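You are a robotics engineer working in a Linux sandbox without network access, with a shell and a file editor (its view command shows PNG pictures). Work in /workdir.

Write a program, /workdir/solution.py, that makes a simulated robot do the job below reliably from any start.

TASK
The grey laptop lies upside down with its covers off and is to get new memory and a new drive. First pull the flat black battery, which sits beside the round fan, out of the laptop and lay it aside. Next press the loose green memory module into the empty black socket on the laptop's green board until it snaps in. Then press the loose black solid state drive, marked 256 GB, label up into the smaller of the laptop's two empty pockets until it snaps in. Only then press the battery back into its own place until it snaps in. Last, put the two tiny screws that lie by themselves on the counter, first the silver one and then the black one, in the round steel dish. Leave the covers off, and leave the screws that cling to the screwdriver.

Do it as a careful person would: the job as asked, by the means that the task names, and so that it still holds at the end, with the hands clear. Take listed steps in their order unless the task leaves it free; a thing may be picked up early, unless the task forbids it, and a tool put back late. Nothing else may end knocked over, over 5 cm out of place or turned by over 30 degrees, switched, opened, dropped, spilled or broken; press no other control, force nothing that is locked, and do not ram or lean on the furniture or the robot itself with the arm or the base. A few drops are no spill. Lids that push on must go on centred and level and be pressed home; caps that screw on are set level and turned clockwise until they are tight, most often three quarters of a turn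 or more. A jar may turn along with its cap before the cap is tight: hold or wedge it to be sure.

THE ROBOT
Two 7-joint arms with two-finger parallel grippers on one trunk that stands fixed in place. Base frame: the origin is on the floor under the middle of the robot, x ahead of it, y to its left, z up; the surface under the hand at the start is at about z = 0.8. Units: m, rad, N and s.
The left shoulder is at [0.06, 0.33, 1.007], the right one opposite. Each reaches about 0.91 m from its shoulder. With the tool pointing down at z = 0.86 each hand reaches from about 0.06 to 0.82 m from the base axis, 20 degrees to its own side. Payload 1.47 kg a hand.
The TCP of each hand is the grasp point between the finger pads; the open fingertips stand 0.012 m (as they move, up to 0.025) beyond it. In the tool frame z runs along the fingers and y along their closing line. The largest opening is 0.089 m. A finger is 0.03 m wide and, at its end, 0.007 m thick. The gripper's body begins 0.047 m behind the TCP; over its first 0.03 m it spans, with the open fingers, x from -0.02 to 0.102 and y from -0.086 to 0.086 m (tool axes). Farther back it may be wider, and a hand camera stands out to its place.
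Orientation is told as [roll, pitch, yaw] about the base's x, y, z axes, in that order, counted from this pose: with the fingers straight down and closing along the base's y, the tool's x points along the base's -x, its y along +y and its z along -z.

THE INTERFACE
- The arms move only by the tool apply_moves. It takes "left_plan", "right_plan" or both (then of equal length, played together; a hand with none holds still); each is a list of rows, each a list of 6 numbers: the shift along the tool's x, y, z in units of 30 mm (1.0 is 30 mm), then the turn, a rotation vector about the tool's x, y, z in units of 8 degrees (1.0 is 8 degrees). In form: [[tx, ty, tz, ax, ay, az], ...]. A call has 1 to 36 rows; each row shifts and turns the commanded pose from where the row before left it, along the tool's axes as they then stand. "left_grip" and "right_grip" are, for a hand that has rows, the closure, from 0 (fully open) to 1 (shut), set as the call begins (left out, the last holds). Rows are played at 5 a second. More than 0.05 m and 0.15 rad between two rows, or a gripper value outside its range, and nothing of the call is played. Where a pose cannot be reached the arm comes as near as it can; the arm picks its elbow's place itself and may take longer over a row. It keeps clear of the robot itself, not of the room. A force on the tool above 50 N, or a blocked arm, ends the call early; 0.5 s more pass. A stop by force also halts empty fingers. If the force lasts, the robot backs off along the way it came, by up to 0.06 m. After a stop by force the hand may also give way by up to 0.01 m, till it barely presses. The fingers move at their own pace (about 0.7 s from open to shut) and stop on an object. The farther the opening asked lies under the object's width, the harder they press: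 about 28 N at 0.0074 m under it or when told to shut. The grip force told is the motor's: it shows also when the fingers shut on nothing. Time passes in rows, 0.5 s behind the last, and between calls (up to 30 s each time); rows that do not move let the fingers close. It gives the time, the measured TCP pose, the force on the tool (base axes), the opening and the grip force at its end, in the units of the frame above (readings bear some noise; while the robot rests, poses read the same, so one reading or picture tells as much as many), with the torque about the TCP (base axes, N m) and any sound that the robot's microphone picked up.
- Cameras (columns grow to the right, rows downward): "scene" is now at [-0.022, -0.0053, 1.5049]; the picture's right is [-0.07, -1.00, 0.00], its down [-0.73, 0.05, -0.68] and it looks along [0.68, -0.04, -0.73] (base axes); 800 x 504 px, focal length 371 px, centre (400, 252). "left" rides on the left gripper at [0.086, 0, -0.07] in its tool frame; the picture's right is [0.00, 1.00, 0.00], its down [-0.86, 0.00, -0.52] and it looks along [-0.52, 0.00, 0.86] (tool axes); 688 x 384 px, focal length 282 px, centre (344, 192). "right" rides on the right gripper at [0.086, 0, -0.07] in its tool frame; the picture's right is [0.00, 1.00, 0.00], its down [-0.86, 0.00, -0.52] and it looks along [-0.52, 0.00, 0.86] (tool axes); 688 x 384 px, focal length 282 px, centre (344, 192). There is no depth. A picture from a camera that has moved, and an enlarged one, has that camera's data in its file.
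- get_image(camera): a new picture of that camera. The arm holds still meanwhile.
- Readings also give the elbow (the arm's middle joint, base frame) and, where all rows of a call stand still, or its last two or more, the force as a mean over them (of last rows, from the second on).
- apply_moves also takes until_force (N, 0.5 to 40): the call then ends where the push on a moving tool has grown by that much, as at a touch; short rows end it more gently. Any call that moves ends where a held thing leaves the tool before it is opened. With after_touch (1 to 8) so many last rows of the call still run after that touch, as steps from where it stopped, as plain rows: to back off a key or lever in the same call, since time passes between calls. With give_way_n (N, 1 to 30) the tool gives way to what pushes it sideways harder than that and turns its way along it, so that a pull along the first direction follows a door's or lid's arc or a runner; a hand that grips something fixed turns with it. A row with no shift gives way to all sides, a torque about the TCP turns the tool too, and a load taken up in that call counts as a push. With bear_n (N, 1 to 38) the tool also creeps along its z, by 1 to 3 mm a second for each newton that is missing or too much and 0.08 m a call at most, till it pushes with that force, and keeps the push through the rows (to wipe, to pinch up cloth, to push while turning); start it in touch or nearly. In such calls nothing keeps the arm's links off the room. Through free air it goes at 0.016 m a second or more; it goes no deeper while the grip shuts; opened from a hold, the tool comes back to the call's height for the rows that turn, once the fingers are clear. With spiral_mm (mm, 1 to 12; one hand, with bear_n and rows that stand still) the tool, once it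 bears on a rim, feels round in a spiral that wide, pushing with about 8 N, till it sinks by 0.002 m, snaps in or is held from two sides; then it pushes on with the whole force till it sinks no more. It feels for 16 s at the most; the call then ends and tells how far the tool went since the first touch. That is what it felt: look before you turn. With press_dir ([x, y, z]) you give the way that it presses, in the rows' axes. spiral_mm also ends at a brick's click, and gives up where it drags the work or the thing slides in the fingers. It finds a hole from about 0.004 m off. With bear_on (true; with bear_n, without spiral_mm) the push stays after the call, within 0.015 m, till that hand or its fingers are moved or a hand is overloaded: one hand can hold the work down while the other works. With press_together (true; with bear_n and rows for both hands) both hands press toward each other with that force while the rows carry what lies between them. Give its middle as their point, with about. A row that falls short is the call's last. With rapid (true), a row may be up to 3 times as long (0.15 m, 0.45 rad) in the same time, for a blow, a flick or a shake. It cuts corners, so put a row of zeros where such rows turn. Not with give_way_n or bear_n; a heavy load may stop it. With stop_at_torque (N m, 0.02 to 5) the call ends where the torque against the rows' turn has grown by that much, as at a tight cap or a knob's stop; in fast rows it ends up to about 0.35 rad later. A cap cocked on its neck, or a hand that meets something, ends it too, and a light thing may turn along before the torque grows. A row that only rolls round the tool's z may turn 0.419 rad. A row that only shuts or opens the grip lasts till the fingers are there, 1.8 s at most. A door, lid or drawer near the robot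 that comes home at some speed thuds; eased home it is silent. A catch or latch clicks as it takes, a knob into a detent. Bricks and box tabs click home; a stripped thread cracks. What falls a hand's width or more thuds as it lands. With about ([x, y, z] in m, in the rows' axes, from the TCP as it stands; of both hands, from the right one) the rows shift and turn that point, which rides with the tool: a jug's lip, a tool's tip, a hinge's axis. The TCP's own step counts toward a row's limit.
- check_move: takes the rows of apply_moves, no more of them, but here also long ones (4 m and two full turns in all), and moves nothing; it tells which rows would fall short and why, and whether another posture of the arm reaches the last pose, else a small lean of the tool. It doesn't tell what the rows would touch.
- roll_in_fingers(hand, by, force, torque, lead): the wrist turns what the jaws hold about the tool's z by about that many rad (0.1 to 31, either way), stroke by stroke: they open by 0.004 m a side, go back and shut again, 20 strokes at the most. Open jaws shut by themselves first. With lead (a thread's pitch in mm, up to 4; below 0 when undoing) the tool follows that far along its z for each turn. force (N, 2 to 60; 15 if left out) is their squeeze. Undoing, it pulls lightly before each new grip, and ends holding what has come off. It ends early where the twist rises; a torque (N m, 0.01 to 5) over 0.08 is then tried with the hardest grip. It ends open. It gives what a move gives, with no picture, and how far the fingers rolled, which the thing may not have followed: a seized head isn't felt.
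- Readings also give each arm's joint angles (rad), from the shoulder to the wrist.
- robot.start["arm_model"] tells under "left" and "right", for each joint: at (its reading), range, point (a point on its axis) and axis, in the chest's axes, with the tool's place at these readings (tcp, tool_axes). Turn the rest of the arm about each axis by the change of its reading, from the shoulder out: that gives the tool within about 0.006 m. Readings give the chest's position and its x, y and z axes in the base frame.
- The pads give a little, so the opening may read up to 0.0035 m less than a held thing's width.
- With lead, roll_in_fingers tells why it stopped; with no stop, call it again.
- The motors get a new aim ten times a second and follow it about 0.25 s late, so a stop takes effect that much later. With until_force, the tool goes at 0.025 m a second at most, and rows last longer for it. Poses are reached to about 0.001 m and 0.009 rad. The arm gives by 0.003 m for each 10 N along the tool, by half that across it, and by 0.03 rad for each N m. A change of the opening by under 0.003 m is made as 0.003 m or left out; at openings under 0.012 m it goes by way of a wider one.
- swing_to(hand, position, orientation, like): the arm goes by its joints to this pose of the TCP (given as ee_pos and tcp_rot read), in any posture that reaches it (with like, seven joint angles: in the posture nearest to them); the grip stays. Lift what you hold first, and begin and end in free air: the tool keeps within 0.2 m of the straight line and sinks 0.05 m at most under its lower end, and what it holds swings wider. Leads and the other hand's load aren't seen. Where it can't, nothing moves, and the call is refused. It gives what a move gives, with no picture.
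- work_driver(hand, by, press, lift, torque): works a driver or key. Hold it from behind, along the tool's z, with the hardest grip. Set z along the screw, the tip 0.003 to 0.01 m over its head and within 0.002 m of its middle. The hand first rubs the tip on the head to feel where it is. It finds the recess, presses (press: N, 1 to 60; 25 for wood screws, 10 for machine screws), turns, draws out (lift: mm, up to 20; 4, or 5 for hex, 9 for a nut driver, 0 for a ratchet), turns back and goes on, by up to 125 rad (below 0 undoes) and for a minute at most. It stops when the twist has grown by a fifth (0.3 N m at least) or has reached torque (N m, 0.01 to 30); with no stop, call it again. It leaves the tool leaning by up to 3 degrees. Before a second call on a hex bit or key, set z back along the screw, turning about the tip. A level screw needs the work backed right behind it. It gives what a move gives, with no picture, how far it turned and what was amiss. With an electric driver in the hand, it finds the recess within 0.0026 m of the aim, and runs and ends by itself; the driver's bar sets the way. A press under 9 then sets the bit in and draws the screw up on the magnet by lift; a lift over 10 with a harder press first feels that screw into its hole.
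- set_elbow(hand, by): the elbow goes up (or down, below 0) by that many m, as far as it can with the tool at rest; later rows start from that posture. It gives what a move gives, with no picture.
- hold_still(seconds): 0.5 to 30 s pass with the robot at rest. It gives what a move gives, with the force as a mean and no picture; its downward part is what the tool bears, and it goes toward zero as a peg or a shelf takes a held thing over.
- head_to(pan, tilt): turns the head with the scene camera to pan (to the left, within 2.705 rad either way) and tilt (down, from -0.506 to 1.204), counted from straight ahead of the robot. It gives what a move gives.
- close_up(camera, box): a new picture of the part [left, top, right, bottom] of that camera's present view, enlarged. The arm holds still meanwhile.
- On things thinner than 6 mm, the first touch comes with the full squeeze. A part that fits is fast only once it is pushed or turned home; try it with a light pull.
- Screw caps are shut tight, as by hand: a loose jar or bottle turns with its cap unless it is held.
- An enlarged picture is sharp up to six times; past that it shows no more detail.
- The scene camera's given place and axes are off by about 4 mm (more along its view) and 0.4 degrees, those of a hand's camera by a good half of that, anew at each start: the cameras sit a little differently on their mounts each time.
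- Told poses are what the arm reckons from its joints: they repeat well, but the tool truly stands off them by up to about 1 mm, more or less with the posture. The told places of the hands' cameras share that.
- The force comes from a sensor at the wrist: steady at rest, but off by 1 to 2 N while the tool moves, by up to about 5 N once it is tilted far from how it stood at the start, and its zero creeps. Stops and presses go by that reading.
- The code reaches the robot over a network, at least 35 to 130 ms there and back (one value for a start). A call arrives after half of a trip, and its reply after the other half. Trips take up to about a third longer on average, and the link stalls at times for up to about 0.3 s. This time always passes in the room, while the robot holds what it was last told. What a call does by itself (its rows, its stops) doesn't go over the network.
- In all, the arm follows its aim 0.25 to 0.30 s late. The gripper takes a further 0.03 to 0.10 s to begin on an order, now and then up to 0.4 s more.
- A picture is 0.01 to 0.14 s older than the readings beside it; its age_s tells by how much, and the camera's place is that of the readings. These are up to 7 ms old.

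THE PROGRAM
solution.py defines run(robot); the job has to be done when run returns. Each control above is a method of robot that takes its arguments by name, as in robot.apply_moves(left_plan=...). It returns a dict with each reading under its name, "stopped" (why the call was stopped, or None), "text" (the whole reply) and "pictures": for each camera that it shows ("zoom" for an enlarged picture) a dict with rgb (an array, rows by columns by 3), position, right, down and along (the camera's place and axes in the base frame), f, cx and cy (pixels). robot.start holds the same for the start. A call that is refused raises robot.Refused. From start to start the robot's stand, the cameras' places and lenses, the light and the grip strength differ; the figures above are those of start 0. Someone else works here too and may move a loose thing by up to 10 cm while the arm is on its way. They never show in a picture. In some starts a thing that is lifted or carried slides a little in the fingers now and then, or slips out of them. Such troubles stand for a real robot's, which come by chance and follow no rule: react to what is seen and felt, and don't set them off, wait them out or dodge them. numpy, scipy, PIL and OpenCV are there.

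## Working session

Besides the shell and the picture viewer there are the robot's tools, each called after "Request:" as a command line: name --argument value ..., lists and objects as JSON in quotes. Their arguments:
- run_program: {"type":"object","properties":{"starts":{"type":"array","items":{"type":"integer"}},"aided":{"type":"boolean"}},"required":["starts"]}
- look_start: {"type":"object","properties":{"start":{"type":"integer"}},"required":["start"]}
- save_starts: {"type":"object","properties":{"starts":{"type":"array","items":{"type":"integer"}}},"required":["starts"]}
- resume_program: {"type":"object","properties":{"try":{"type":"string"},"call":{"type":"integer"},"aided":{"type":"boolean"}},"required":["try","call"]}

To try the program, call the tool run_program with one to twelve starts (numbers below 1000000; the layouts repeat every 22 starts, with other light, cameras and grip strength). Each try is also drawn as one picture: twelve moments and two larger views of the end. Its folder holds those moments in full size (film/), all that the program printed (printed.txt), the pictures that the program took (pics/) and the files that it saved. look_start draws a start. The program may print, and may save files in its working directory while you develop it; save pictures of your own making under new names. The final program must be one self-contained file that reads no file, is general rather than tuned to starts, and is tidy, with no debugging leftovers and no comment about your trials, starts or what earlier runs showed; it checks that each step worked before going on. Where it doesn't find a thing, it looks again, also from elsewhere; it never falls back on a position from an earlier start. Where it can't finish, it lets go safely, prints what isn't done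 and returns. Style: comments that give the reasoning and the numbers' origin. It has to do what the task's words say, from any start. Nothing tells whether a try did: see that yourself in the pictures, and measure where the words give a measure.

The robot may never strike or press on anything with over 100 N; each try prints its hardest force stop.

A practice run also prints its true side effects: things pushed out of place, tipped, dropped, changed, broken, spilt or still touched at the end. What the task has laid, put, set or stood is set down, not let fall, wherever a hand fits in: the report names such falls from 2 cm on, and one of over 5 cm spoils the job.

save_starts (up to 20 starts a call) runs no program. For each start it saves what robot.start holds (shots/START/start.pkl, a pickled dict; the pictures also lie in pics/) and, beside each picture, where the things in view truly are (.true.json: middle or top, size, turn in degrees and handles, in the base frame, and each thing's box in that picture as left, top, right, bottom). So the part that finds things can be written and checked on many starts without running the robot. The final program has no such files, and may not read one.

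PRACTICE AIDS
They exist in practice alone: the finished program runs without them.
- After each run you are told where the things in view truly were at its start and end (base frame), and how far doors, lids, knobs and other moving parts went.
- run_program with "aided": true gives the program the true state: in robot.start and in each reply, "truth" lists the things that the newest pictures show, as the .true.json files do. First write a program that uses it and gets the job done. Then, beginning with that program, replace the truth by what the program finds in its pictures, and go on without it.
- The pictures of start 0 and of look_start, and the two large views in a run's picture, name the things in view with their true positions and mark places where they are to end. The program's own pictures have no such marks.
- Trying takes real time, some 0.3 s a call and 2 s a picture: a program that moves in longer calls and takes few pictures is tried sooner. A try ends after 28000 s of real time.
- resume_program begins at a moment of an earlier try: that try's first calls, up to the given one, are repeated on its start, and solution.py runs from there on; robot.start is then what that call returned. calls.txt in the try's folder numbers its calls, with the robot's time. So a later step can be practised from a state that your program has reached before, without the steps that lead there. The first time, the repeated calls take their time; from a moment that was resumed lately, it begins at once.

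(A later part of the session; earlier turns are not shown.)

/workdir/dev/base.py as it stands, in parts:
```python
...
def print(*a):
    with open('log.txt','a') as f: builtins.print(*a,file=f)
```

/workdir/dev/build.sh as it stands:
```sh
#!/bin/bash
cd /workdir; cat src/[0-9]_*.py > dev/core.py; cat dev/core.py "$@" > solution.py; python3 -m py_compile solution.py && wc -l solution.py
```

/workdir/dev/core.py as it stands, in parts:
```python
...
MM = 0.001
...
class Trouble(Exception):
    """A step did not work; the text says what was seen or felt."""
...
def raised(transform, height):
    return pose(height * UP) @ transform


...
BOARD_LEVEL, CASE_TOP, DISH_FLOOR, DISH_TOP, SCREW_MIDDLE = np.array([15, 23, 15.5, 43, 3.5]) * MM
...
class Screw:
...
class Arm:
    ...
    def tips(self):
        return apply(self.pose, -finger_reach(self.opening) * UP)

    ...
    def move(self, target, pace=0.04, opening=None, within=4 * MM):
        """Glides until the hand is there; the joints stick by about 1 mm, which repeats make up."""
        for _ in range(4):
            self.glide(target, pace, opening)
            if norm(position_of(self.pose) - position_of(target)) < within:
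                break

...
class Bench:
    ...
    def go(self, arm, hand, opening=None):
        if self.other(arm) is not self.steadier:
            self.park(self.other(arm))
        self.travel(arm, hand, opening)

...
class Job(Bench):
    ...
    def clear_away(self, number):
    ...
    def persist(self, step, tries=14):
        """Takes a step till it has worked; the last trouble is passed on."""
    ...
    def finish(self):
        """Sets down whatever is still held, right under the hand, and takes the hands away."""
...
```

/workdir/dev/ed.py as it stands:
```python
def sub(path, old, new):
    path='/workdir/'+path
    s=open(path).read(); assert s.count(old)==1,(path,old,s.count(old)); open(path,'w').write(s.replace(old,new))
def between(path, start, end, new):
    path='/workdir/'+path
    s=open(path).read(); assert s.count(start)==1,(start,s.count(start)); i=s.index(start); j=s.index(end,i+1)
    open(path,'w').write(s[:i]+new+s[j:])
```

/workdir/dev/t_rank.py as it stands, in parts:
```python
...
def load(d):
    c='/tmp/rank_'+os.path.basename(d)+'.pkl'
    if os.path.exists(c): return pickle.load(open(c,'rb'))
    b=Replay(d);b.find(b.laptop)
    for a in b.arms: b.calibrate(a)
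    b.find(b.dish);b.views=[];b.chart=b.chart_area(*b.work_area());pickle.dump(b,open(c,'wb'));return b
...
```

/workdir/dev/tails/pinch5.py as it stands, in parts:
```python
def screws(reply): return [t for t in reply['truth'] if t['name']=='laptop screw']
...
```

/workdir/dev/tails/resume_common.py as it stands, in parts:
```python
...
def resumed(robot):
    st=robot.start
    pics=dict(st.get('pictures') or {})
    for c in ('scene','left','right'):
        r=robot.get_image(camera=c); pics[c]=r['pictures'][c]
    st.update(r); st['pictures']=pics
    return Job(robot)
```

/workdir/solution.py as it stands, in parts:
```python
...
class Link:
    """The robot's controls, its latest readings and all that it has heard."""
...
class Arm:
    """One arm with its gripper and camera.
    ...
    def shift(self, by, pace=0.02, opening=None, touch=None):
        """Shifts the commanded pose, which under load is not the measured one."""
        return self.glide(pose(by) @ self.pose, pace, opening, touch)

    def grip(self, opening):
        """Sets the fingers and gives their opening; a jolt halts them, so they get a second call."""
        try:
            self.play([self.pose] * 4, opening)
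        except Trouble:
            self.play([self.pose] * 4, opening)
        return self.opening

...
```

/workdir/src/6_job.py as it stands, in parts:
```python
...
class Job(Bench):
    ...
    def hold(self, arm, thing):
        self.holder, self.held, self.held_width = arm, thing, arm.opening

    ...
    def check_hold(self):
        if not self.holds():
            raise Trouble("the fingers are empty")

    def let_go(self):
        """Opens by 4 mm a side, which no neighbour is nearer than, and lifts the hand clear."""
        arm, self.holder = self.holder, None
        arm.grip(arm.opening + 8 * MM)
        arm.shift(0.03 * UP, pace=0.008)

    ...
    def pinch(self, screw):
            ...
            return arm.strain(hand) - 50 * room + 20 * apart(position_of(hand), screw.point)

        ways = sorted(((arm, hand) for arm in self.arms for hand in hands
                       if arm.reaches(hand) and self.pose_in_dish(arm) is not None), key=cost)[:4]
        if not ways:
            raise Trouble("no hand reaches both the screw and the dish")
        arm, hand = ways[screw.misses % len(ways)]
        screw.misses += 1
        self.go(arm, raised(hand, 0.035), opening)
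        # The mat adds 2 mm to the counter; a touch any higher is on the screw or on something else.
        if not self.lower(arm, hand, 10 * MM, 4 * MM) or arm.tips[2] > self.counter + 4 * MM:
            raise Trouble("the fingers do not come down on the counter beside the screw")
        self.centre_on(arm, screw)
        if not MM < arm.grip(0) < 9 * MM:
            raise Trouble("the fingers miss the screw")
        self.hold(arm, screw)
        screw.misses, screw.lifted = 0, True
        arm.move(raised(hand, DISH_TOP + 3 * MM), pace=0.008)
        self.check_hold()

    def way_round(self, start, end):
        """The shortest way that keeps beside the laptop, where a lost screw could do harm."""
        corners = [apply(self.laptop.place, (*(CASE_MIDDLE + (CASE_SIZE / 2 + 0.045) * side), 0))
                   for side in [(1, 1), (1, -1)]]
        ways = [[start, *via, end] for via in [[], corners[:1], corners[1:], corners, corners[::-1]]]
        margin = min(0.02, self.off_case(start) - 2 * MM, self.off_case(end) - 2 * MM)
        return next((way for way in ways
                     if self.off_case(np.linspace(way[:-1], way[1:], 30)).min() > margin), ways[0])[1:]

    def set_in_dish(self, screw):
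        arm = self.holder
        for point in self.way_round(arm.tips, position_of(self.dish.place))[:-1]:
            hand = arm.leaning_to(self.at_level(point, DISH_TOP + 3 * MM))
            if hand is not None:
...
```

```bash
cd /workdir && python - <<'EOF'
import sys
sys.path.insert(0,'dev')
from ed import sub
p='src/6_job.py'
sub(p,'''        self.go(arm, raised(hand, 0.035), opening)
        # The mat adds''','''        self.go(arm, raised(hand, 0.035), opening)
        at_rest = arm.force
        # The mat adds''')
sub(p,'''        self.hold(arm, screw)
        screw.misses, screw.lifted = 0, True
        arm.move(raised(hand, DISH_TOP + 3 * MM), pace=0.008)
        self.check_hold()
''','''        self.hold(arm, screw)
        self.lift_screw(arm, at_rest)
        screw.misses, screw.lifted = 0, True

    def lift_screw(self, arm, at_rest):
        """Lifts the held screw to over the dish's rim, with an early halt to feel what comes along.

        It weighs next to nothing and the reading wanders by 1 N, so 2 N mean a fold of the mat.
        """
        start, level = arm.pose, arm.tips[2] - self.counter
        for height in (10 * MM, DISH_TOP + 3 * MM - level):
            arm.move(raised(start, height), pace=0.008)
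            if norm(arm.force - at_rest) > 2:
                arm.move(start, pace=0.003, within=0.5 * MM)
                self.let_go()
                raise Trouble("the fingers have caught the mat as well")
        self.check_hold()
''')
EOF
cat dev/tails/resume_common.py; sed -n 1,40p dev/tails/pinch5.py
```

```text
# ---- resumed start: no pictures in robot.start
def resumed(robot):
    st=robot.start
    pics=dict(st.get('pictures') or {})
    for c in ('scene','left','right'):
        r=robot.get_image(camera=c); pics[c]=r['pictures'][c]
    st.update(r); st['pictures']=pics
    return Job(robot)

def screws(reply): return [t for t in reply['truth'] if t['name']=='laptop screw']
def guarded(f):
    try: f();return ''
    except Trouble as t:
        t=str(t); return 'STOP'+t.split('limit at ')[1].split(' ')[0] if 'limit' in t else t[:30]
def centre(arm,p,h):
    plane=pose(p,(0,0,yaw_of(arm.pose)))
    offset,across=off_middle(arm.picture(p,0.03,with_fingers=True),plane),plane[:3,1]
    if offset is None: return np.nan
    aim=arm.tips+offset*across+h*MM*UP
    for near in np.linspace(0.3,0.7,16)*MM:
        aside,above=(aim-arm.tips)@across,(aim-arm.tips)@UP
        if abs(aside)<near and abs(above)<0.4*MM: break
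        arm.shift(0.7*aside*across+0.7*above*UP)
    return aside*1e3
def run(robot):
    job=Job(robot);rng=np.random.default_rng(int(np.asarray(robot.start['pictures']['scene']['rgb'],np.int64).sum()))
    lap=[t for t in robot.start['truth'] if t['name']=='laptop'][0]['centre']
    off=np.array(lap)-(0.454,0.027,0.816);off[2]=0
    arm=job.arms[0];p=np.array([.570,-.240,.8035])+off
    job.go(arm,pose(p+.06*UP,(0,0,np.pi+.087)),.017)
    first=rng.choice([0,3.3])
    for k,h in enumerate([0,0,1.5,1.5,2.0,2.0,2.5,2.5]):
        tgt=first if k%2==0 else 3.3-first
        hand=pose(job.at_level(p,finger_reach(.017)),(0,0,np.pi+.087))
        e0=guarded(lambda:job.lower(arm,hand,.006 if k else .01,.004));z0=arm.pose[2,3];n0=job.link.n
        res=centre(arm,p,h);n=job.link.n-n0;z1=arm.pose[2,3]
        e1=guarded(lambda:arm.play([arm.pose]*4,tgt*MM));w=arm.opening;F=arm.force;z=arm.pose[2,3];gf=arm.reading('gripper_force')
        if k==0: arm.picture(p,.03,True)
        e2=guarded(lambda:arm.play([arm.pose]*4,.017));arm.grip(.017)
        arm.picture(p,.03,True)
        t=[t for t in screws(job.link.readings) if apart(t['centre'],p)<0.1]
        log(f"R k{k} n{n} res{res:+.2f} touch{z0*1e3:.1f} h{(z1-z0)*1e3:+.1f} dz{(z-z1)*1000:+.1f} tgt{tgt:.1f} w{w*1000:.1f} g{gf:.0f} Fz{F[2]} {e0},{e1},{e2} -> {t and t[0]['tilt']}")
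        if not t or t[0]['tilt']>30 or w<.0037: break
        p[:2]=t[0]['centre'][:2];arm.shift(.004*UP)
```

```bash
cd /workdir && dev/build.sh >/dev/null && python - <<'EOF'
import sys,pickle; sys.path.insert(0,'dev')
from t_rank import *
b=load('/workdir/runs/029_start919216')
L=lambda a:f"np.array({np.asarray(a).tolist()})"
open('dev/tails/matlift4.py','w').write(f'''

def run(robot):
    job=resumed(robot)
    job.counter={b.counter};job.laptop.place={L(b.laptop.place)};job.dish.place={L(b.dish.place)}
    job.arms[0].mount={L(b.arms[0].mount)};job.arms[1].mount={L(b.arms[1].mount)}
    job.screws=[Screw(np.array([.67,-.059,.818]),150),Screw(np.array([.570,-.240,.8035]),60)];job.in_dish=[job.screws[0].point]
    arm=job.arms[0];job.hold(arm,job.screws[1]);job.screws[1].misses=1
    first=[True]
    def step():
        if first: first.pop();job.lift_screw(arm,np.array([0,0,.3]))
        job.clear_away(1)
    job.persist(step);job.finish();print('done')
''')
EOF
dev/build.sh dev/hook.py dev/tails/resume_common.py dev/tails/matlift4.py
```

```text
1448 solution.py
```

Request:
resume_program --try "029_start919216" --call 427

```text
start 919216: the program crashed; ended at 8065 s after 8111 calls; force stops 0; side effects: screw loose on the floor; screw loose was dropped, not set down; laptop screw was let fall 105 cm into its place; picture: runs/033_start919216/film.png
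truly, at the start (base frame, m): laptop middle [0.454, 0.027, 0.816], turned -85.0 degrees; steel parts dish middle [0.69, -0.07, 0.822], turned -90.0 degrees; eight gigabyte memory module middle [0.442, -0.252, 0.804], turned -99.0 degrees; cooling fan middle [0.513, -0.102, 0.818], turned to -0.0 degrees (shut 0.0, open 360.0); cross-head screwdriver middle [0.371, -0.277, 0.81], turned -91.0 degrees; laptop battery middle [0.505, -0.011, 0.818], turned -85.0 degrees; laptop lid middle [0.453, 0.027, 0.805], turned to -0.0 degrees (shut 0.0, open 135.0); swivel cap middle [0.369, -0.397, 0.81], turned to 0.0 degrees (shut 0.0, open 360.0); solid state drive middle [0.49, 0.34, 0.803], turned -90.0 degrees
truly, at the end (base frame, m): laptop middle [0.455, 0.027, 0.816], turned -84.0 degrees; steel parts dish middle [0.69, -0.07, 0.822], turned -90.0 degrees; spare screw middle [0.377, -0.186, 0.818], turned 0.0 degrees; spare screw middle [0.371, -0.186, 0.819], turned 178.0 degrees; spare screw middle [0.377, -0.199, 0.818], turned 0.0 degrees; spare screw middle [0.37, -0.198, 0.819], turned 178.0 degrees; front right corner screw middle [0.364, -0.143, 0.822], turned -81.0 degrees; spare screw middle [0.365, -0.186, 0.815], turned 179.0 degrees; spare screw middle [0.365, -0.199, 0.814], turned 179.0 degrees; service cover screw middle [0.349, -0.066, 0.822], turned -75.0 degrees; eight gigabyte memory module middle [0.383, -0.041, 0.819], turned -84.0 degrees; cross-head screwdriver middle [0.372, -0.277, 0.81], turned -91.0 degrees; cooling fan middle [0.515, -0.102, 0.818], turned to 0.0 degrees (shut 0.0, open 360.0); laptop battery middle [0.507, -0.011, 0.818], turned -84.0 degrees; laptop lid middle [0.454, 0.027, 0.805], turned to -0.0 degrees (shut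 0.0, open 135.0); swivel cap middle [0.369, -0.397, 0.81], turned to 0.0 degrees (shut 0.0, open 360.0)
truly, parts that move: cooling fan turns from 0 (shut) to 360 (open) degrees: -0 at the start, -0 to -0 on the way, 0 at the end; laptop lid turns from 0 (shut) to 135 (open) degrees: -0 at the start, -0 to -0 on the way, -0 at the end; swivel cap turns from 0 (shut) to 360 (open) degrees: 0 at the start, 0 to 0 on the way, 0 at the end; disc tray slides from 0 (shut) to 115 (open) mm: 0 at the start, 0 to 0 on the way, 0 at the end
Traceback (most recent call last):
  File "solution.py", line 1448, in run
    job.persist(step);job.finish();print('done')
    ~~~~~~~~~~~^^^^^^
  File "solution.py", line 1328, in persist
    return step()
  File "solution.py", line 1447, in step
    job.clear_away(1)
    ~~~~~~~~~~~~~~^^^
  File "solution.py", line 1397, in g
    try: r=f(self,*a,**k)
           ~^^^^^^^^^^^^^
  File "solution.py", line 1293, in clear_away
    raise Trouble("the screw is nowhere to be seen")
<run_path>.Trouble: the screw is nowhere to be seen
```

```bash
cd /workdir && cp backup/solution_v6.py solution.py && cmp solution.py runs/029_start919216/solution.py && echo "clean v6 restored"; head -60 runs/033_start919216/log.txt | sed -E 's/q7 .*E \[[^]]*\]//' | tr -s ' ' | cut -c1-190; grep -E '^(!|> pinch|> set_in)' runs/033_start919216/log.txt | uniq -c | head
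```

```text
clean v6 restored
 #1 r n2 t570.4 [ 570.7 -240.2 838.9] [ -0.1 0. -174.5] F [-0.6, 0.7, 3.5] w 4.4 
 #2 r n4 t571.8 [ 570.6 -240.3 830.1] [ -0.1 0. -174.5] F [-0.5, -0.2, 3.9] w 4.4 
 #3 r n1 t572.6 [ 571. -240. 828.9] [ 0. 0. -174.5] F [-1.0, -0.5, 4.0] w 4.4 
 #4 r n1 t573.4 [ 570.6 -239.9 829.9] [ 0. 0. -174.5] F [-0.7, -0.7, 3.9] w 4.4 
 #5 r n3 t574.8 [ 570.2 -240.2 827.7] [ 0. 0. -174.5] F [-0.4, -0.4, 0.2] w 11.8 thud
 #6 r n4 t576.2 [ 569.8 -240.5 857.5] [ 0. 0. -174.5] F [-0.1, 0.1, 0.1] w 11.8 
> recover @6
 #7 r n3 t577.6 [ 569.9 -240.3 857.6] [ 0. 0. -174.5] F [-0.2, 0.1, 0.1] w 20.7 
 #8 r n2 t578.7 [ 570.3 -240.6 871.5] [ 0. 0. -174.5] F [-0.3, 0.0, 0.5] w 20.7 
> clear_away @8
> screw_at @8
 #9 r n1 t579.5 [ 570.3 -241.2 887.2] [ -0.1 0. -174.5] F [-0.2, -0.2, 0.4] w 20.7 
 #10 r n5 t581.1 [ 472.9 -179.1 888.4] [ -0.3 30.4 -170.2] F [-0.2, -0.4, 0.6] w 20.7 
 #11 r n1 t581.9 [ 472.9 -180.1 884.5] [ 0.3 30.2 -170. ] F [-0.6, -0.3, 0.7] w 20.7 
 #12 close_up {'camera': 'right', 'box': [356, 55, 564, 171]} 
 #13 r n1 t582.8 [ 472.7 -180. 887.8] [ 0.3 30.2 -169.9] F [-0.6, 0.1, 0.6] w 20.7 
 #14 r n4 t584.4 [ 499.2 -329.5 887.2] [ -0.4 30.3 -170.1] F [-0.9, 0.1, 0.2] w 20.7 
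 #15 r n1 t585.2 [ 498.8 -328.8 883.7] [ 0.3 30.7 -169.8] F [-0.7, 0.1, 0.6] w 20.7 
 #16 close_up {'camera': 'right', 'box': [121, 55, 330, 172]} 
 #17 r n1 t586.1 [ 498.5 -328.6 888.3] [ 0.3 30.7 -169.8] F [-1.0, 0.0, 0.7] w 20.7 
 #18 r n5 t588.6 [ 546.2 -245.2 918.1] [ -0.2 -4.1 -170.2] F [0.0, 0.2, 0.1] w 20.7 
 #19 close_up {'camera': 'right', 'box': [238, 56, 447, 172]} 
 #20 r n3 t590.7 [ 508.7 -249.8 902.8] [ 0. 16.1 -169.9] F [-0.1, 0.1, 0.3] w 20.7 
 #21 close_up {'camera': 'right', 'box': [241, 56, 449, 173]} 
 #22 r n4 t592.5 [ 468.2 -238.5 887.6] [ 0. 42.4 -170. ] F [-0.5, 0.2, 0.0] w 20.7 
 #23 r n1 t593.4 [ 468.6 -238.7 864.8] [ 0.2 42.4 -169.9] F [-0.7, 0.2, 0.4] w 20.7 
 #24 close_up {'camera': 'right', 'box': [268, 56, 477, 173]} 
 #25 r n1 t595.1 [ 467.4 -238.9 888. ] [ 0.2 42.3 -169.9] F [-0.9, -0.3, 0.4] w 20.7 
 #26 r n5 t596.7 [ 534.4 -334.6 909. ] [ -0.2 9.8 -169.9] F [-0.2, -0.2, 1.0] w 20.7 
 #27 close_up {'camera': 'right', 'box': [105, 55, 313, 171]} 
 #28 r n4 t598.2 [ 525.9 -199.4 914.8] [ 0.4 1.9 -170.1] F [0.3, -0.5, 0.5] w 20.7 
 #29 close_up {'camera': 'right', 'box': [311, 55, 520, 172]} 
 #30 r n2 t599.5 [ 508.6 -250.1 902. ] [ -0.1 16.2 -170.1] F [-0.1, -0.2, 0.9] w 20.7 
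 #31 close_up {'camera': 'right', 'box': [240, 56, 449, 173]} 
< screw_at [ 570. -240. 803.5] -> None
 #32 r n5 t601.3 [ 387.2 -359.7 949.1] [ -0.1 16.1 -179.7] F [-0.2, -0.1, 0.5] w 20.7 
 #33 close_up {'camera': 'right', 'box': [154, 8, 535, 220]} 
 #34 r n3 t603.4 [ 466.6 -360.6 948.7] [ -0.1 15.9 179.9] F [-0.5, 0.0, 0.6] w 20.7 
 #35 close_up {'camera': 'right', 'box': [152, 6, 534, 219]} 
 #36 r n3 t604.7 [ 547.7 -359.8 950.3] [ 0.4 16. 180. ] F [-0.3, 0.4, 0.0] w 20.7 
 #37 close_up {'camera': 'right', 'box': [153, 9, 531, 220]} 
 #38 r n2 t605.8 [ 626.9 -359.7 948.2] [ -0.1 15.9 179.9] F [-0.3, 0.4, 1.1] w 20.7 
 #39 close_up {'camera': 'right', 'box': [153, 6, 535, 220]} 
 #40 r n3 t607.1 [ 627.5 -239.8 949.5] [ 0. 16.1 179.7] F [-0.2, 0.0, 0.6] w 20.7 
 #41 close_up {'camera': 'right', 'box': [153, 8, 533, 220]} 
 #42 r n3 t609.2 [ 548.2 -239.8 949.3] [ -0.1 16.3 -179.6] F [0.0, -0.3, 0.4] w 20.7 
 #43 close_up {'camera': 'right', 'box': [155, 10, 534, 222]} 
 #44 r n3 t610.6 [ 467.3 -240.2 949.9] [ -0.2 16.5 179.8] F [-0.5, -0.4, 0.5] w 20.7 
 #45 close_up {'camera': 'right', 'box': [155, 10, 532, 221]} 
 #46 r n2 t611.7 [ 387.6 -238.8 949.9] [ 0.2 15.8 179.8] F [-0.4, 0.1, 0.4] w 20.7 
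 #47 close_up {'camera': 'right', 'box': [154, 8, 534, 219]} 
 #48 r n3 t613.0 [ 386.6 -119.9 948.9] [ 0.2 15.8 -179.9] F [0.0, -0.2, 1.2] w 20.7 
 #49 close_up {'camera': 'right', 'box': [152, 6, 534, 219]} 
 #50 r n3 t614.3 [ 467.6 -120.2 949.5] [ 0.1 15.7 -179.9] F [-0.5, -0.3, 0.5] w 20.7 
 #51 close_up {'camera': 'right', 'box': [152, 7, 533, 219]} 
 #52 r n2 t615.5 [ 547.9 -119.4 950.3] [ -0.3 16.1 179.9] F [-0.3, -0.2, 0.5] w 20.7 
 #53 close_up {'camera': 'right', 'box': [156, 9, 534, 220]} 
 #54 r n2 t617.4 [ 626.6 -118.2 948.7] [ 0. 16.4 -179.9] F [-0.5, 0.0, 0.7] w 20.7 
 #55 close_up {'camera': 'right', 'box': [155, 8, 536, 220]} 
> screw_at @55
     13 ! clear_away TROUBLE the screw is nowhere to be seen
```

```bash
cd /workdir && cp backup/src_v6/*.py src/ && dev/build.sh && cmp solution.py backup/solution_v6.py && echo "src back at v6" && cat > dev/tails/matlift5.py <<'EOF'

def run(robot):
    import os
    np.set_printoptions(precision=1,suppress=True)
    rng=np.random.default_rng(int.from_bytes(os.urandom(4),'big'))
    link=Link(robot)
    arm=Arm.__new__(Arm);arm.link,arm.name,arm.side=link,'right',-1;arm.shoulder=np.array([0.06,-0.33,1.007])
    def say(t): print(t,'z %.1f'%(arm.tips[2]*1000),'w %.1f'%(arm.opening*1000),'F',arm.force,end=' | ')
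    hand=arm.pose
    arm.shift(np.array([0,0,-rng.uniform(0.2,1.2)])*MM);say('press')
    arm.grip(0);say('grip')
    arm.move(raised(hand,0.044),pace=0.008);say('lift')
    for k in range(3): arm.shift(np.array([0.036,0.033,0.003]));say('go')
EOF
dev/build.sh dev/tails/matlift5.py
```

```text
1351 solution.py
src back at v6
1364 solution.py
```

Request:
resume_program --try "029_start919216" --call 426

```text
start 919216: the program ran to its end; ended at 576 s after 6 calls; force stops 1, the hardest at 50 N; side effects: screw loose is still touched; picture: runs/034_start919216/film.png
truly, at the start (base frame, m): laptop middle [0.454, 0.027, 0.816], turned -85.0 degrees; steel parts dish middle [0.69, -0.07, 0.822], turned -90.0 degrees; eight gigabyte memory module middle [0.442, -0.252, 0.804], turned -99.0 degrees; cooling fan middle [0.513, -0.102, 0.818], turned to -0.0 degrees (shut 0.0, open 360.0); cross-head screwdriver middle [0.371, -0.277, 0.81], turned -91.0 degrees; laptop battery middle [0.505, -0.011, 0.818], turned -85.0 degrees; laptop lid middle [0.453, 0.027, 0.805], turned to -0.0 degrees (shut 0.0, open 135.0); swivel cap middle [0.369, -0.397, 0.81], turned to 0.0 degrees (shut 0.0, open 360.0); solid state drive middle [0.49, 0.34, 0.803], turned -90.0 degrees
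truly, at the end (base frame, m): laptop middle [0.455, 0.027, 0.816], turned -84.0 degrees; laptop screw middle [0.67, -0.059, 0.819], turned -3.0 degrees; steel parts dish middle [0.69, -0.07, 0.822], turned -90.0 degrees; laptop screw middle [0.678, -0.141, 0.856], turned -90.0 degrees; cooling fan middle [0.515, -0.102, 0.818], turned to 0.0 degrees (shut 0.0, open 360.0); laptop battery middle [0.507, -0.011, 0.818], turned -84.0 degrees; adapter box middle [0.65, -0.08, 0.64], turned -87.0 degrees; rear middle screw middle [0.535, 0.083, 0.822], turned -68.0 degrees; cooling pad box middle [0.6, -0.27, 0.645], turned -91.0 degrees; laptop lid middle [0.454, 0.027, 0.805], turned to -0.0 degrees (shut 0.0, open 135.0); adapter box middle [0.698, 0.055, 0.655], turned -92.0 degrees; eight gigabyte memory module middle [0.383, -0.041, 0.819], turned -84.0 degrees; disc tray middle [0.98, -0.257, 0.805], slid to 0.0 (shut 0.0, open 0.115); optical drive middle [1.006, -0.25, 0.805], turned -90.0 degrees; cross-head screwdriver middle [0.371, -0.277, 0.81], turned -91.0 degrees; adapter box middle [0.683, 0.174, 0.655], turned -89.0 degrees
truly, parts that move: cooling fan turns from 0 (shut) to 360 (open) degrees: -0 at the start, -0 to -0 on the way, 0 at the end; laptop lid turns from 0 (shut) to 135 (open) degrees: -0 at the start, -0 to -0 on the way, -0 at the end; swivel cap turns from 0 (shut) to 360 (open) degrees: 0 at the start, 0 to 0 on the way, 0 at the end; disc tray slides from 0 (shut) to 115 (open) mm: 0 at the start, 0 to 0 on the way, 0 at the end; middle right sliding door slides from 0 (shut) to 500 (open) mm: 0 at the start, 0 to 0 on the way, 0 at the end; middle left sliding door slides from 0 (shut) to 500 (open) mm: 0 at the start, 0 to 0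 on the way, 0 at the end
press z 802.0 w 16.6 F [-0.4 -0.8  2.4] | grip z 802.3 w 4.4 F [-0.1 -0.4  0.9] | lift z 846.0 w 4.4 F [-0.4 -0.2  0.3] | go z 848.8 w 4.4 F [ 0.1 -0.4  0.4] | go z 852.2 w 4.4 F [-0.6  0.1  0.4] | go z 854.9 w 4.4 F [-0.3 -0.2  0.4] |
```

Request:
resume_program --try "029_start919216" --call 426

```text
start 919216: the program ran to its end; ended at 575 s after 6 calls; force stops 0; side effects: screw loose is still touched; picture: runs/035_start919216/film.png
truly, at the start (base frame, m): laptop middle [0.454, 0.027, 0.816], turned -85.0 degrees; steel parts dish middle [0.69, -0.07, 0.822], turned -90.0 degrees; eight gigabyte memory module middle [0.442, -0.252, 0.804], turned -99.0 degrees; cooling fan middle [0.513, -0.102, 0.818], turned to -0.0 degrees (shut 0.0, open 360.0); cross-head screwdriver middle [0.371, -0.277, 0.81], turned -91.0 degrees; laptop battery middle [0.505, -0.011, 0.818], turned -85.0 degrees; laptop lid middle [0.453, 0.027, 0.805], turned to -0.0 degrees (shut 0.0, open 135.0); swivel cap middle [0.369, -0.397, 0.81], turned to 0.0 degrees (shut 0.0, open 360.0); solid state drive middle [0.49, 0.34, 0.803], turned -90.0 degrees
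truly, at the end (base frame, m): laptop middle [0.455, 0.027, 0.816], turned -84.0 degrees; laptop screw middle [0.67, -0.059, 0.819], turned -3.0 degrees; steel parts dish middle [0.69, -0.07, 0.822], turned -90.0 degrees; laptop screw middle [0.678, -0.141, 0.856], turned -90.0 degrees; cooling fan middle [0.515, -0.102, 0.818], turned to 0.0 degrees (shut 0.0, open 360.0); laptop battery middle [0.507, -0.011, 0.818], turned -84.0 degrees; adapter box middle [0.65, -0.08, 0.64], turned -87.0 degrees; eject pin middle [0.398, 0.682, 0.8], turned -55.0 degrees; rear middle screw middle [0.535, 0.083, 0.822], turned -68.0 degrees; cooling pad box middle [0.6, -0.27, 0.645], turned -91.0 degrees; laptop lid middle [0.454, 0.027, 0.805], turned to -0.0 degrees (shut 0.0, open 135.0); adapter box middle [0.698, 0.055, 0.655], turned -92.0 degrees; eight gigabyte memory module middle [0.383, -0.041, 0.819], turned -84.0 degrees; disc tray middle [0.98, -0.257, 0.805], slid to 0.0 (shut 0.0, open 0.115); optical drive middle [1.006, -0.25, 0.805], turned -90.0 degrees; cross-head screwdriver middle [0.371, -0.277, 0.81], turned -91.0 degrees
truly, parts that move: cooling fan turns from 0 (shut) to 360 (open) degrees: -0 at the start, -0 to -0 on the way, 0 at the end; laptop lid turns from 0 (shut) to 135 (open) degrees: -0 at the start, -0 to -0 on the way, -0 at the end; swivel cap turns from 0 (shut) to 360 (open) degrees: 0 at the start, 0 to 0 on the way, 0 at the end; disc tray slides from 0 (shut) to 115 (open) mm: 0 at the start, 0 to 0 on the way, 0 at the end
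press z 802.0 w 16.6 F [-0.4 -0.8  2.5] | grip z 802.3 w 4.4 F [ 0.3 -0.1  2.7] | lift z 846.0 w 4.4 F [-0.2  0.3  0.3] | go z 848.8 w 4.4 F [ 0.2 -0.2  0.5] | go z 851.4 w 4.4 F [-0.3 -0.5 -0.2] | go z 854.7 w 4.4 F [-0.1  0.   0.5] |
```

Request:
resume_program --try "029_start919216" --call 426

```text
start 919216: the program ran to its end; ended at 575 s after 6 calls; force stops 0; side effects: screw loose is still touched; picture: runs/036_start919216/film.png
truly, at the start (base frame, m): laptop middle [0.454, 0.027, 0.816], turned -85.0 degrees; steel parts dish middle [0.69, -0.07, 0.822], turned -90.0 degrees; eight gigabyte memory module middle [0.442, -0.252, 0.804], turned -99.0 degrees; cooling fan middle [0.513, -0.102, 0.818], turned to -0.0 degrees (shut 0.0, open 360.0); cross-head screwdriver middle [0.371, -0.277, 0.81], turned -91.0 degrees; laptop battery middle [0.505, -0.011, 0.818], turned -85.0 degrees; laptop lid middle [0.453, 0.027, 0.805], turned to -0.0 degrees (shut 0.0, open 135.0); swivel cap middle [0.369, -0.397, 0.81], turned to 0.0 degrees (shut 0.0, open 360.0); solid state drive middle [0.49, 0.34, 0.803], turned -90.0 degrees
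truly, at the end (base frame, m): laptop middle [0.455, 0.027, 0.816], turned -84.0 degrees; laptop screw middle [0.67, -0.059, 0.819], turned -3.0 degrees; steel parts dish middle [0.69, -0.07, 0.822], turned -90.0 degrees; laptop screw middle [0.679, -0.141, 0.856], turned -90.0 degrees; cooling fan middle [0.515, -0.102, 0.818], turned to 0.0 degrees (shut 0.0, open 360.0); laptop battery middle [0.507, -0.011, 0.818], turned -84.0 degrees; adapter box middle [0.65, -0.08, 0.64], turned -87.0 degrees; eject pin middle [0.398, 0.682, 0.8], turned -55.0 degrees; rear middle screw middle [0.535, 0.083, 0.822], turned -68.0 degrees; cooling pad box middle [0.6, -0.27, 0.645], turned -91.0 degrees; laptop lid middle [0.454, 0.027, 0.805], turned to -0.0 degrees (shut 0.0, open 135.0); adapter box middle [0.698, 0.055, 0.655], turned -92.0 degrees; eight gigabyte memory module middle [0.383, -0.041, 0.819], turned -84.0 degrees; disc tray middle [0.98, -0.257, 0.805], slid to 0.0 (shut 0.0, open 0.115); optical drive middle [1.006, -0.25, 0.805], turned -90.0 degrees; cross-head screwdriver middle [0.371, -0.277, 0.81], turned -91.0 degrees
truly, parts that move: cooling fan turns from 0 (shut) to 360 (open) degrees: -0 at the start, -0 to -0 on the way, 0 at the end; laptop lid turns from 0 (shut) to 135 (open) degrees: -0 at the start, -0 to -0 on the way, -0 at the end; swivel cap turns from 0 (shut) to 360 (open) degrees: 0 at the start, 0 to 0 on the way, 0 at the end; disc tray slides from 0 (shut) to 115 (open) mm: 0 at the start, 0 to 0 on the way, 0 at the end
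press z 802.0 w 16.6 F [-0.4 -0.8  2.5] | grip z 802.3 w 4.4 F [ 0.3 -0.1  2.7] | lift z 846.0 w 4.4 F [-0.2  0.3  0.3] | go z 849.2 w 4.4 F [-0.1 -0.1  0.3] | go z 851.7 w 4.4 F [-0.3 -0.3  0. ] | go z 855.0 w 4.4 F [-0.1  0.1  0.7] |
```

Request:
resume_program --try "029_start919216" --call 426

```text
start 919216: the program ran to its end; ended at 575 s after 6 calls; force stops 0; side effects: screw loose is still touched; picture: runs/037_start919216/film.png
truly, at the start (base frame, m): laptop middle [0.454, 0.027, 0.816], turned -85.0 degrees; steel parts dish middle [0.69, -0.07, 0.822], turned -90.0 degrees; eight gigabyte memory module middle [0.442, -0.252, 0.804], turned -99.0 degrees; cooling fan middle [0.513, -0.102, 0.818], turned to -0.0 degrees (shut 0.0, open 360.0); cross-head screwdriver middle [0.371, -0.277, 0.81], turned -91.0 degrees; laptop battery middle [0.505, -0.011, 0.818], turned -85.0 degrees; laptop lid middle [0.453, 0.027, 0.805], turned to -0.0 degrees (shut 0.0, open 135.0); swivel cap middle [0.369, -0.397, 0.81], turned to 0.0 degrees (shut 0.0, open 360.0); solid state drive middle [0.49, 0.34, 0.803], turned -90.0 degrees
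truly, at the end (base frame, m): laptop middle [0.455, 0.027, 0.816], turned -84.0 degrees; laptop screw middle [0.67, -0.059, 0.819], turned -3.0 degrees; steel parts dish middle [0.69, -0.07, 0.822], turned -90.0 degrees; laptop screw middle [0.678, -0.142, 0.857], turned -90.0 degrees; cooling fan middle [0.515, -0.102, 0.818], turned to 0.0 degrees (shut 0.0, open 360.0); laptop battery middle [0.507, -0.011, 0.818], turned -84.0 degrees; adapter box middle [0.65, -0.08, 0.64], turned -87.0 degrees; eject pin middle [0.398, 0.682, 0.8], turned -55.0 degrees; rear middle screw middle [0.535, 0.083, 0.822], turned -68.0 degrees; cooling pad box middle [0.6, -0.27, 0.645], turned -91.0 degrees; laptop lid middle [0.454, 0.027, 0.805], turned to -0.0 degrees (shut 0.0, open 135.0); adapter box middle [0.698, 0.055, 0.655], turned -92.0 degrees; eight gigabyte memory module middle [0.383, -0.041, 0.819], turned -84.0 degrees; disc tray middle [0.98, -0.257, 0.805], slid to 0.0 (shut 0.0, open 0.115); optical drive middle [1.006, -0.25, 0.805], turned -90.0 degrees; cross-head screwdriver middle [0.371, -0.277, 0.81], turned -91.0 degrees
truly, parts that move: cooling fan turns from 0 (shut) to 360 (open) degrees: -0 at the start, -0 to -0 on the way, 0 at the end; laptop lid turns from 0 (shut) to 135 (open) degrees: -0 at the start, -0 to -0 on the way, -0 at the end; swivel cap turns from 0 (shut) to 360 (open) degrees: 0 at the start, 0 to 0 on the way, 0 at the end; disc tray slides from 0 (shut) to 115 (open) mm: 0 at the start, 0 to 0 on the way, 0 at the end
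press z 802.3 w 16.6 F [-0.1 -0.5  0.8] | grip z 802.3 w 4.4 F [-0.1 -0.4  0.6] | lift z 846.7 w 4.4 F [-0.4 -0.2  0.2] | go z 849.6 w 4.4 F [-0.1 -0.1  0.3] | go z 852.5 w 4.4 F [-0.3 -0.1  0.6] | go z 855.4 w 4.4 F [ 0.1 -0.1 -0.1] |
```

```bash
cd /workdir && dev/build.sh && for d in runs/028_* runs/029_*; do cmp -s solution.py $d/solution.py && echo same || echo DIFFERENT; done | uniq -c; cat runs/028_*/printed.txt runs/029_*/printed.txt | sort | uniq -c; grep -c "def run" solution.py; grep -nE "open\(|truth|pickle|log\(|dev harness" solution.py; tail -5 solution.py
```

```text
1351 solution.py
     24 same
     24 All steps are done.
1
        print(f"Stopped, as {trouble}. Not done: {'; '.join(name for name, _ in steps)}.")
    try:
        job.persist(job.finish, tries=3)
    except Trouble as trouble:
        print(f"The hands are not back at rest, as {trouble}.")
```

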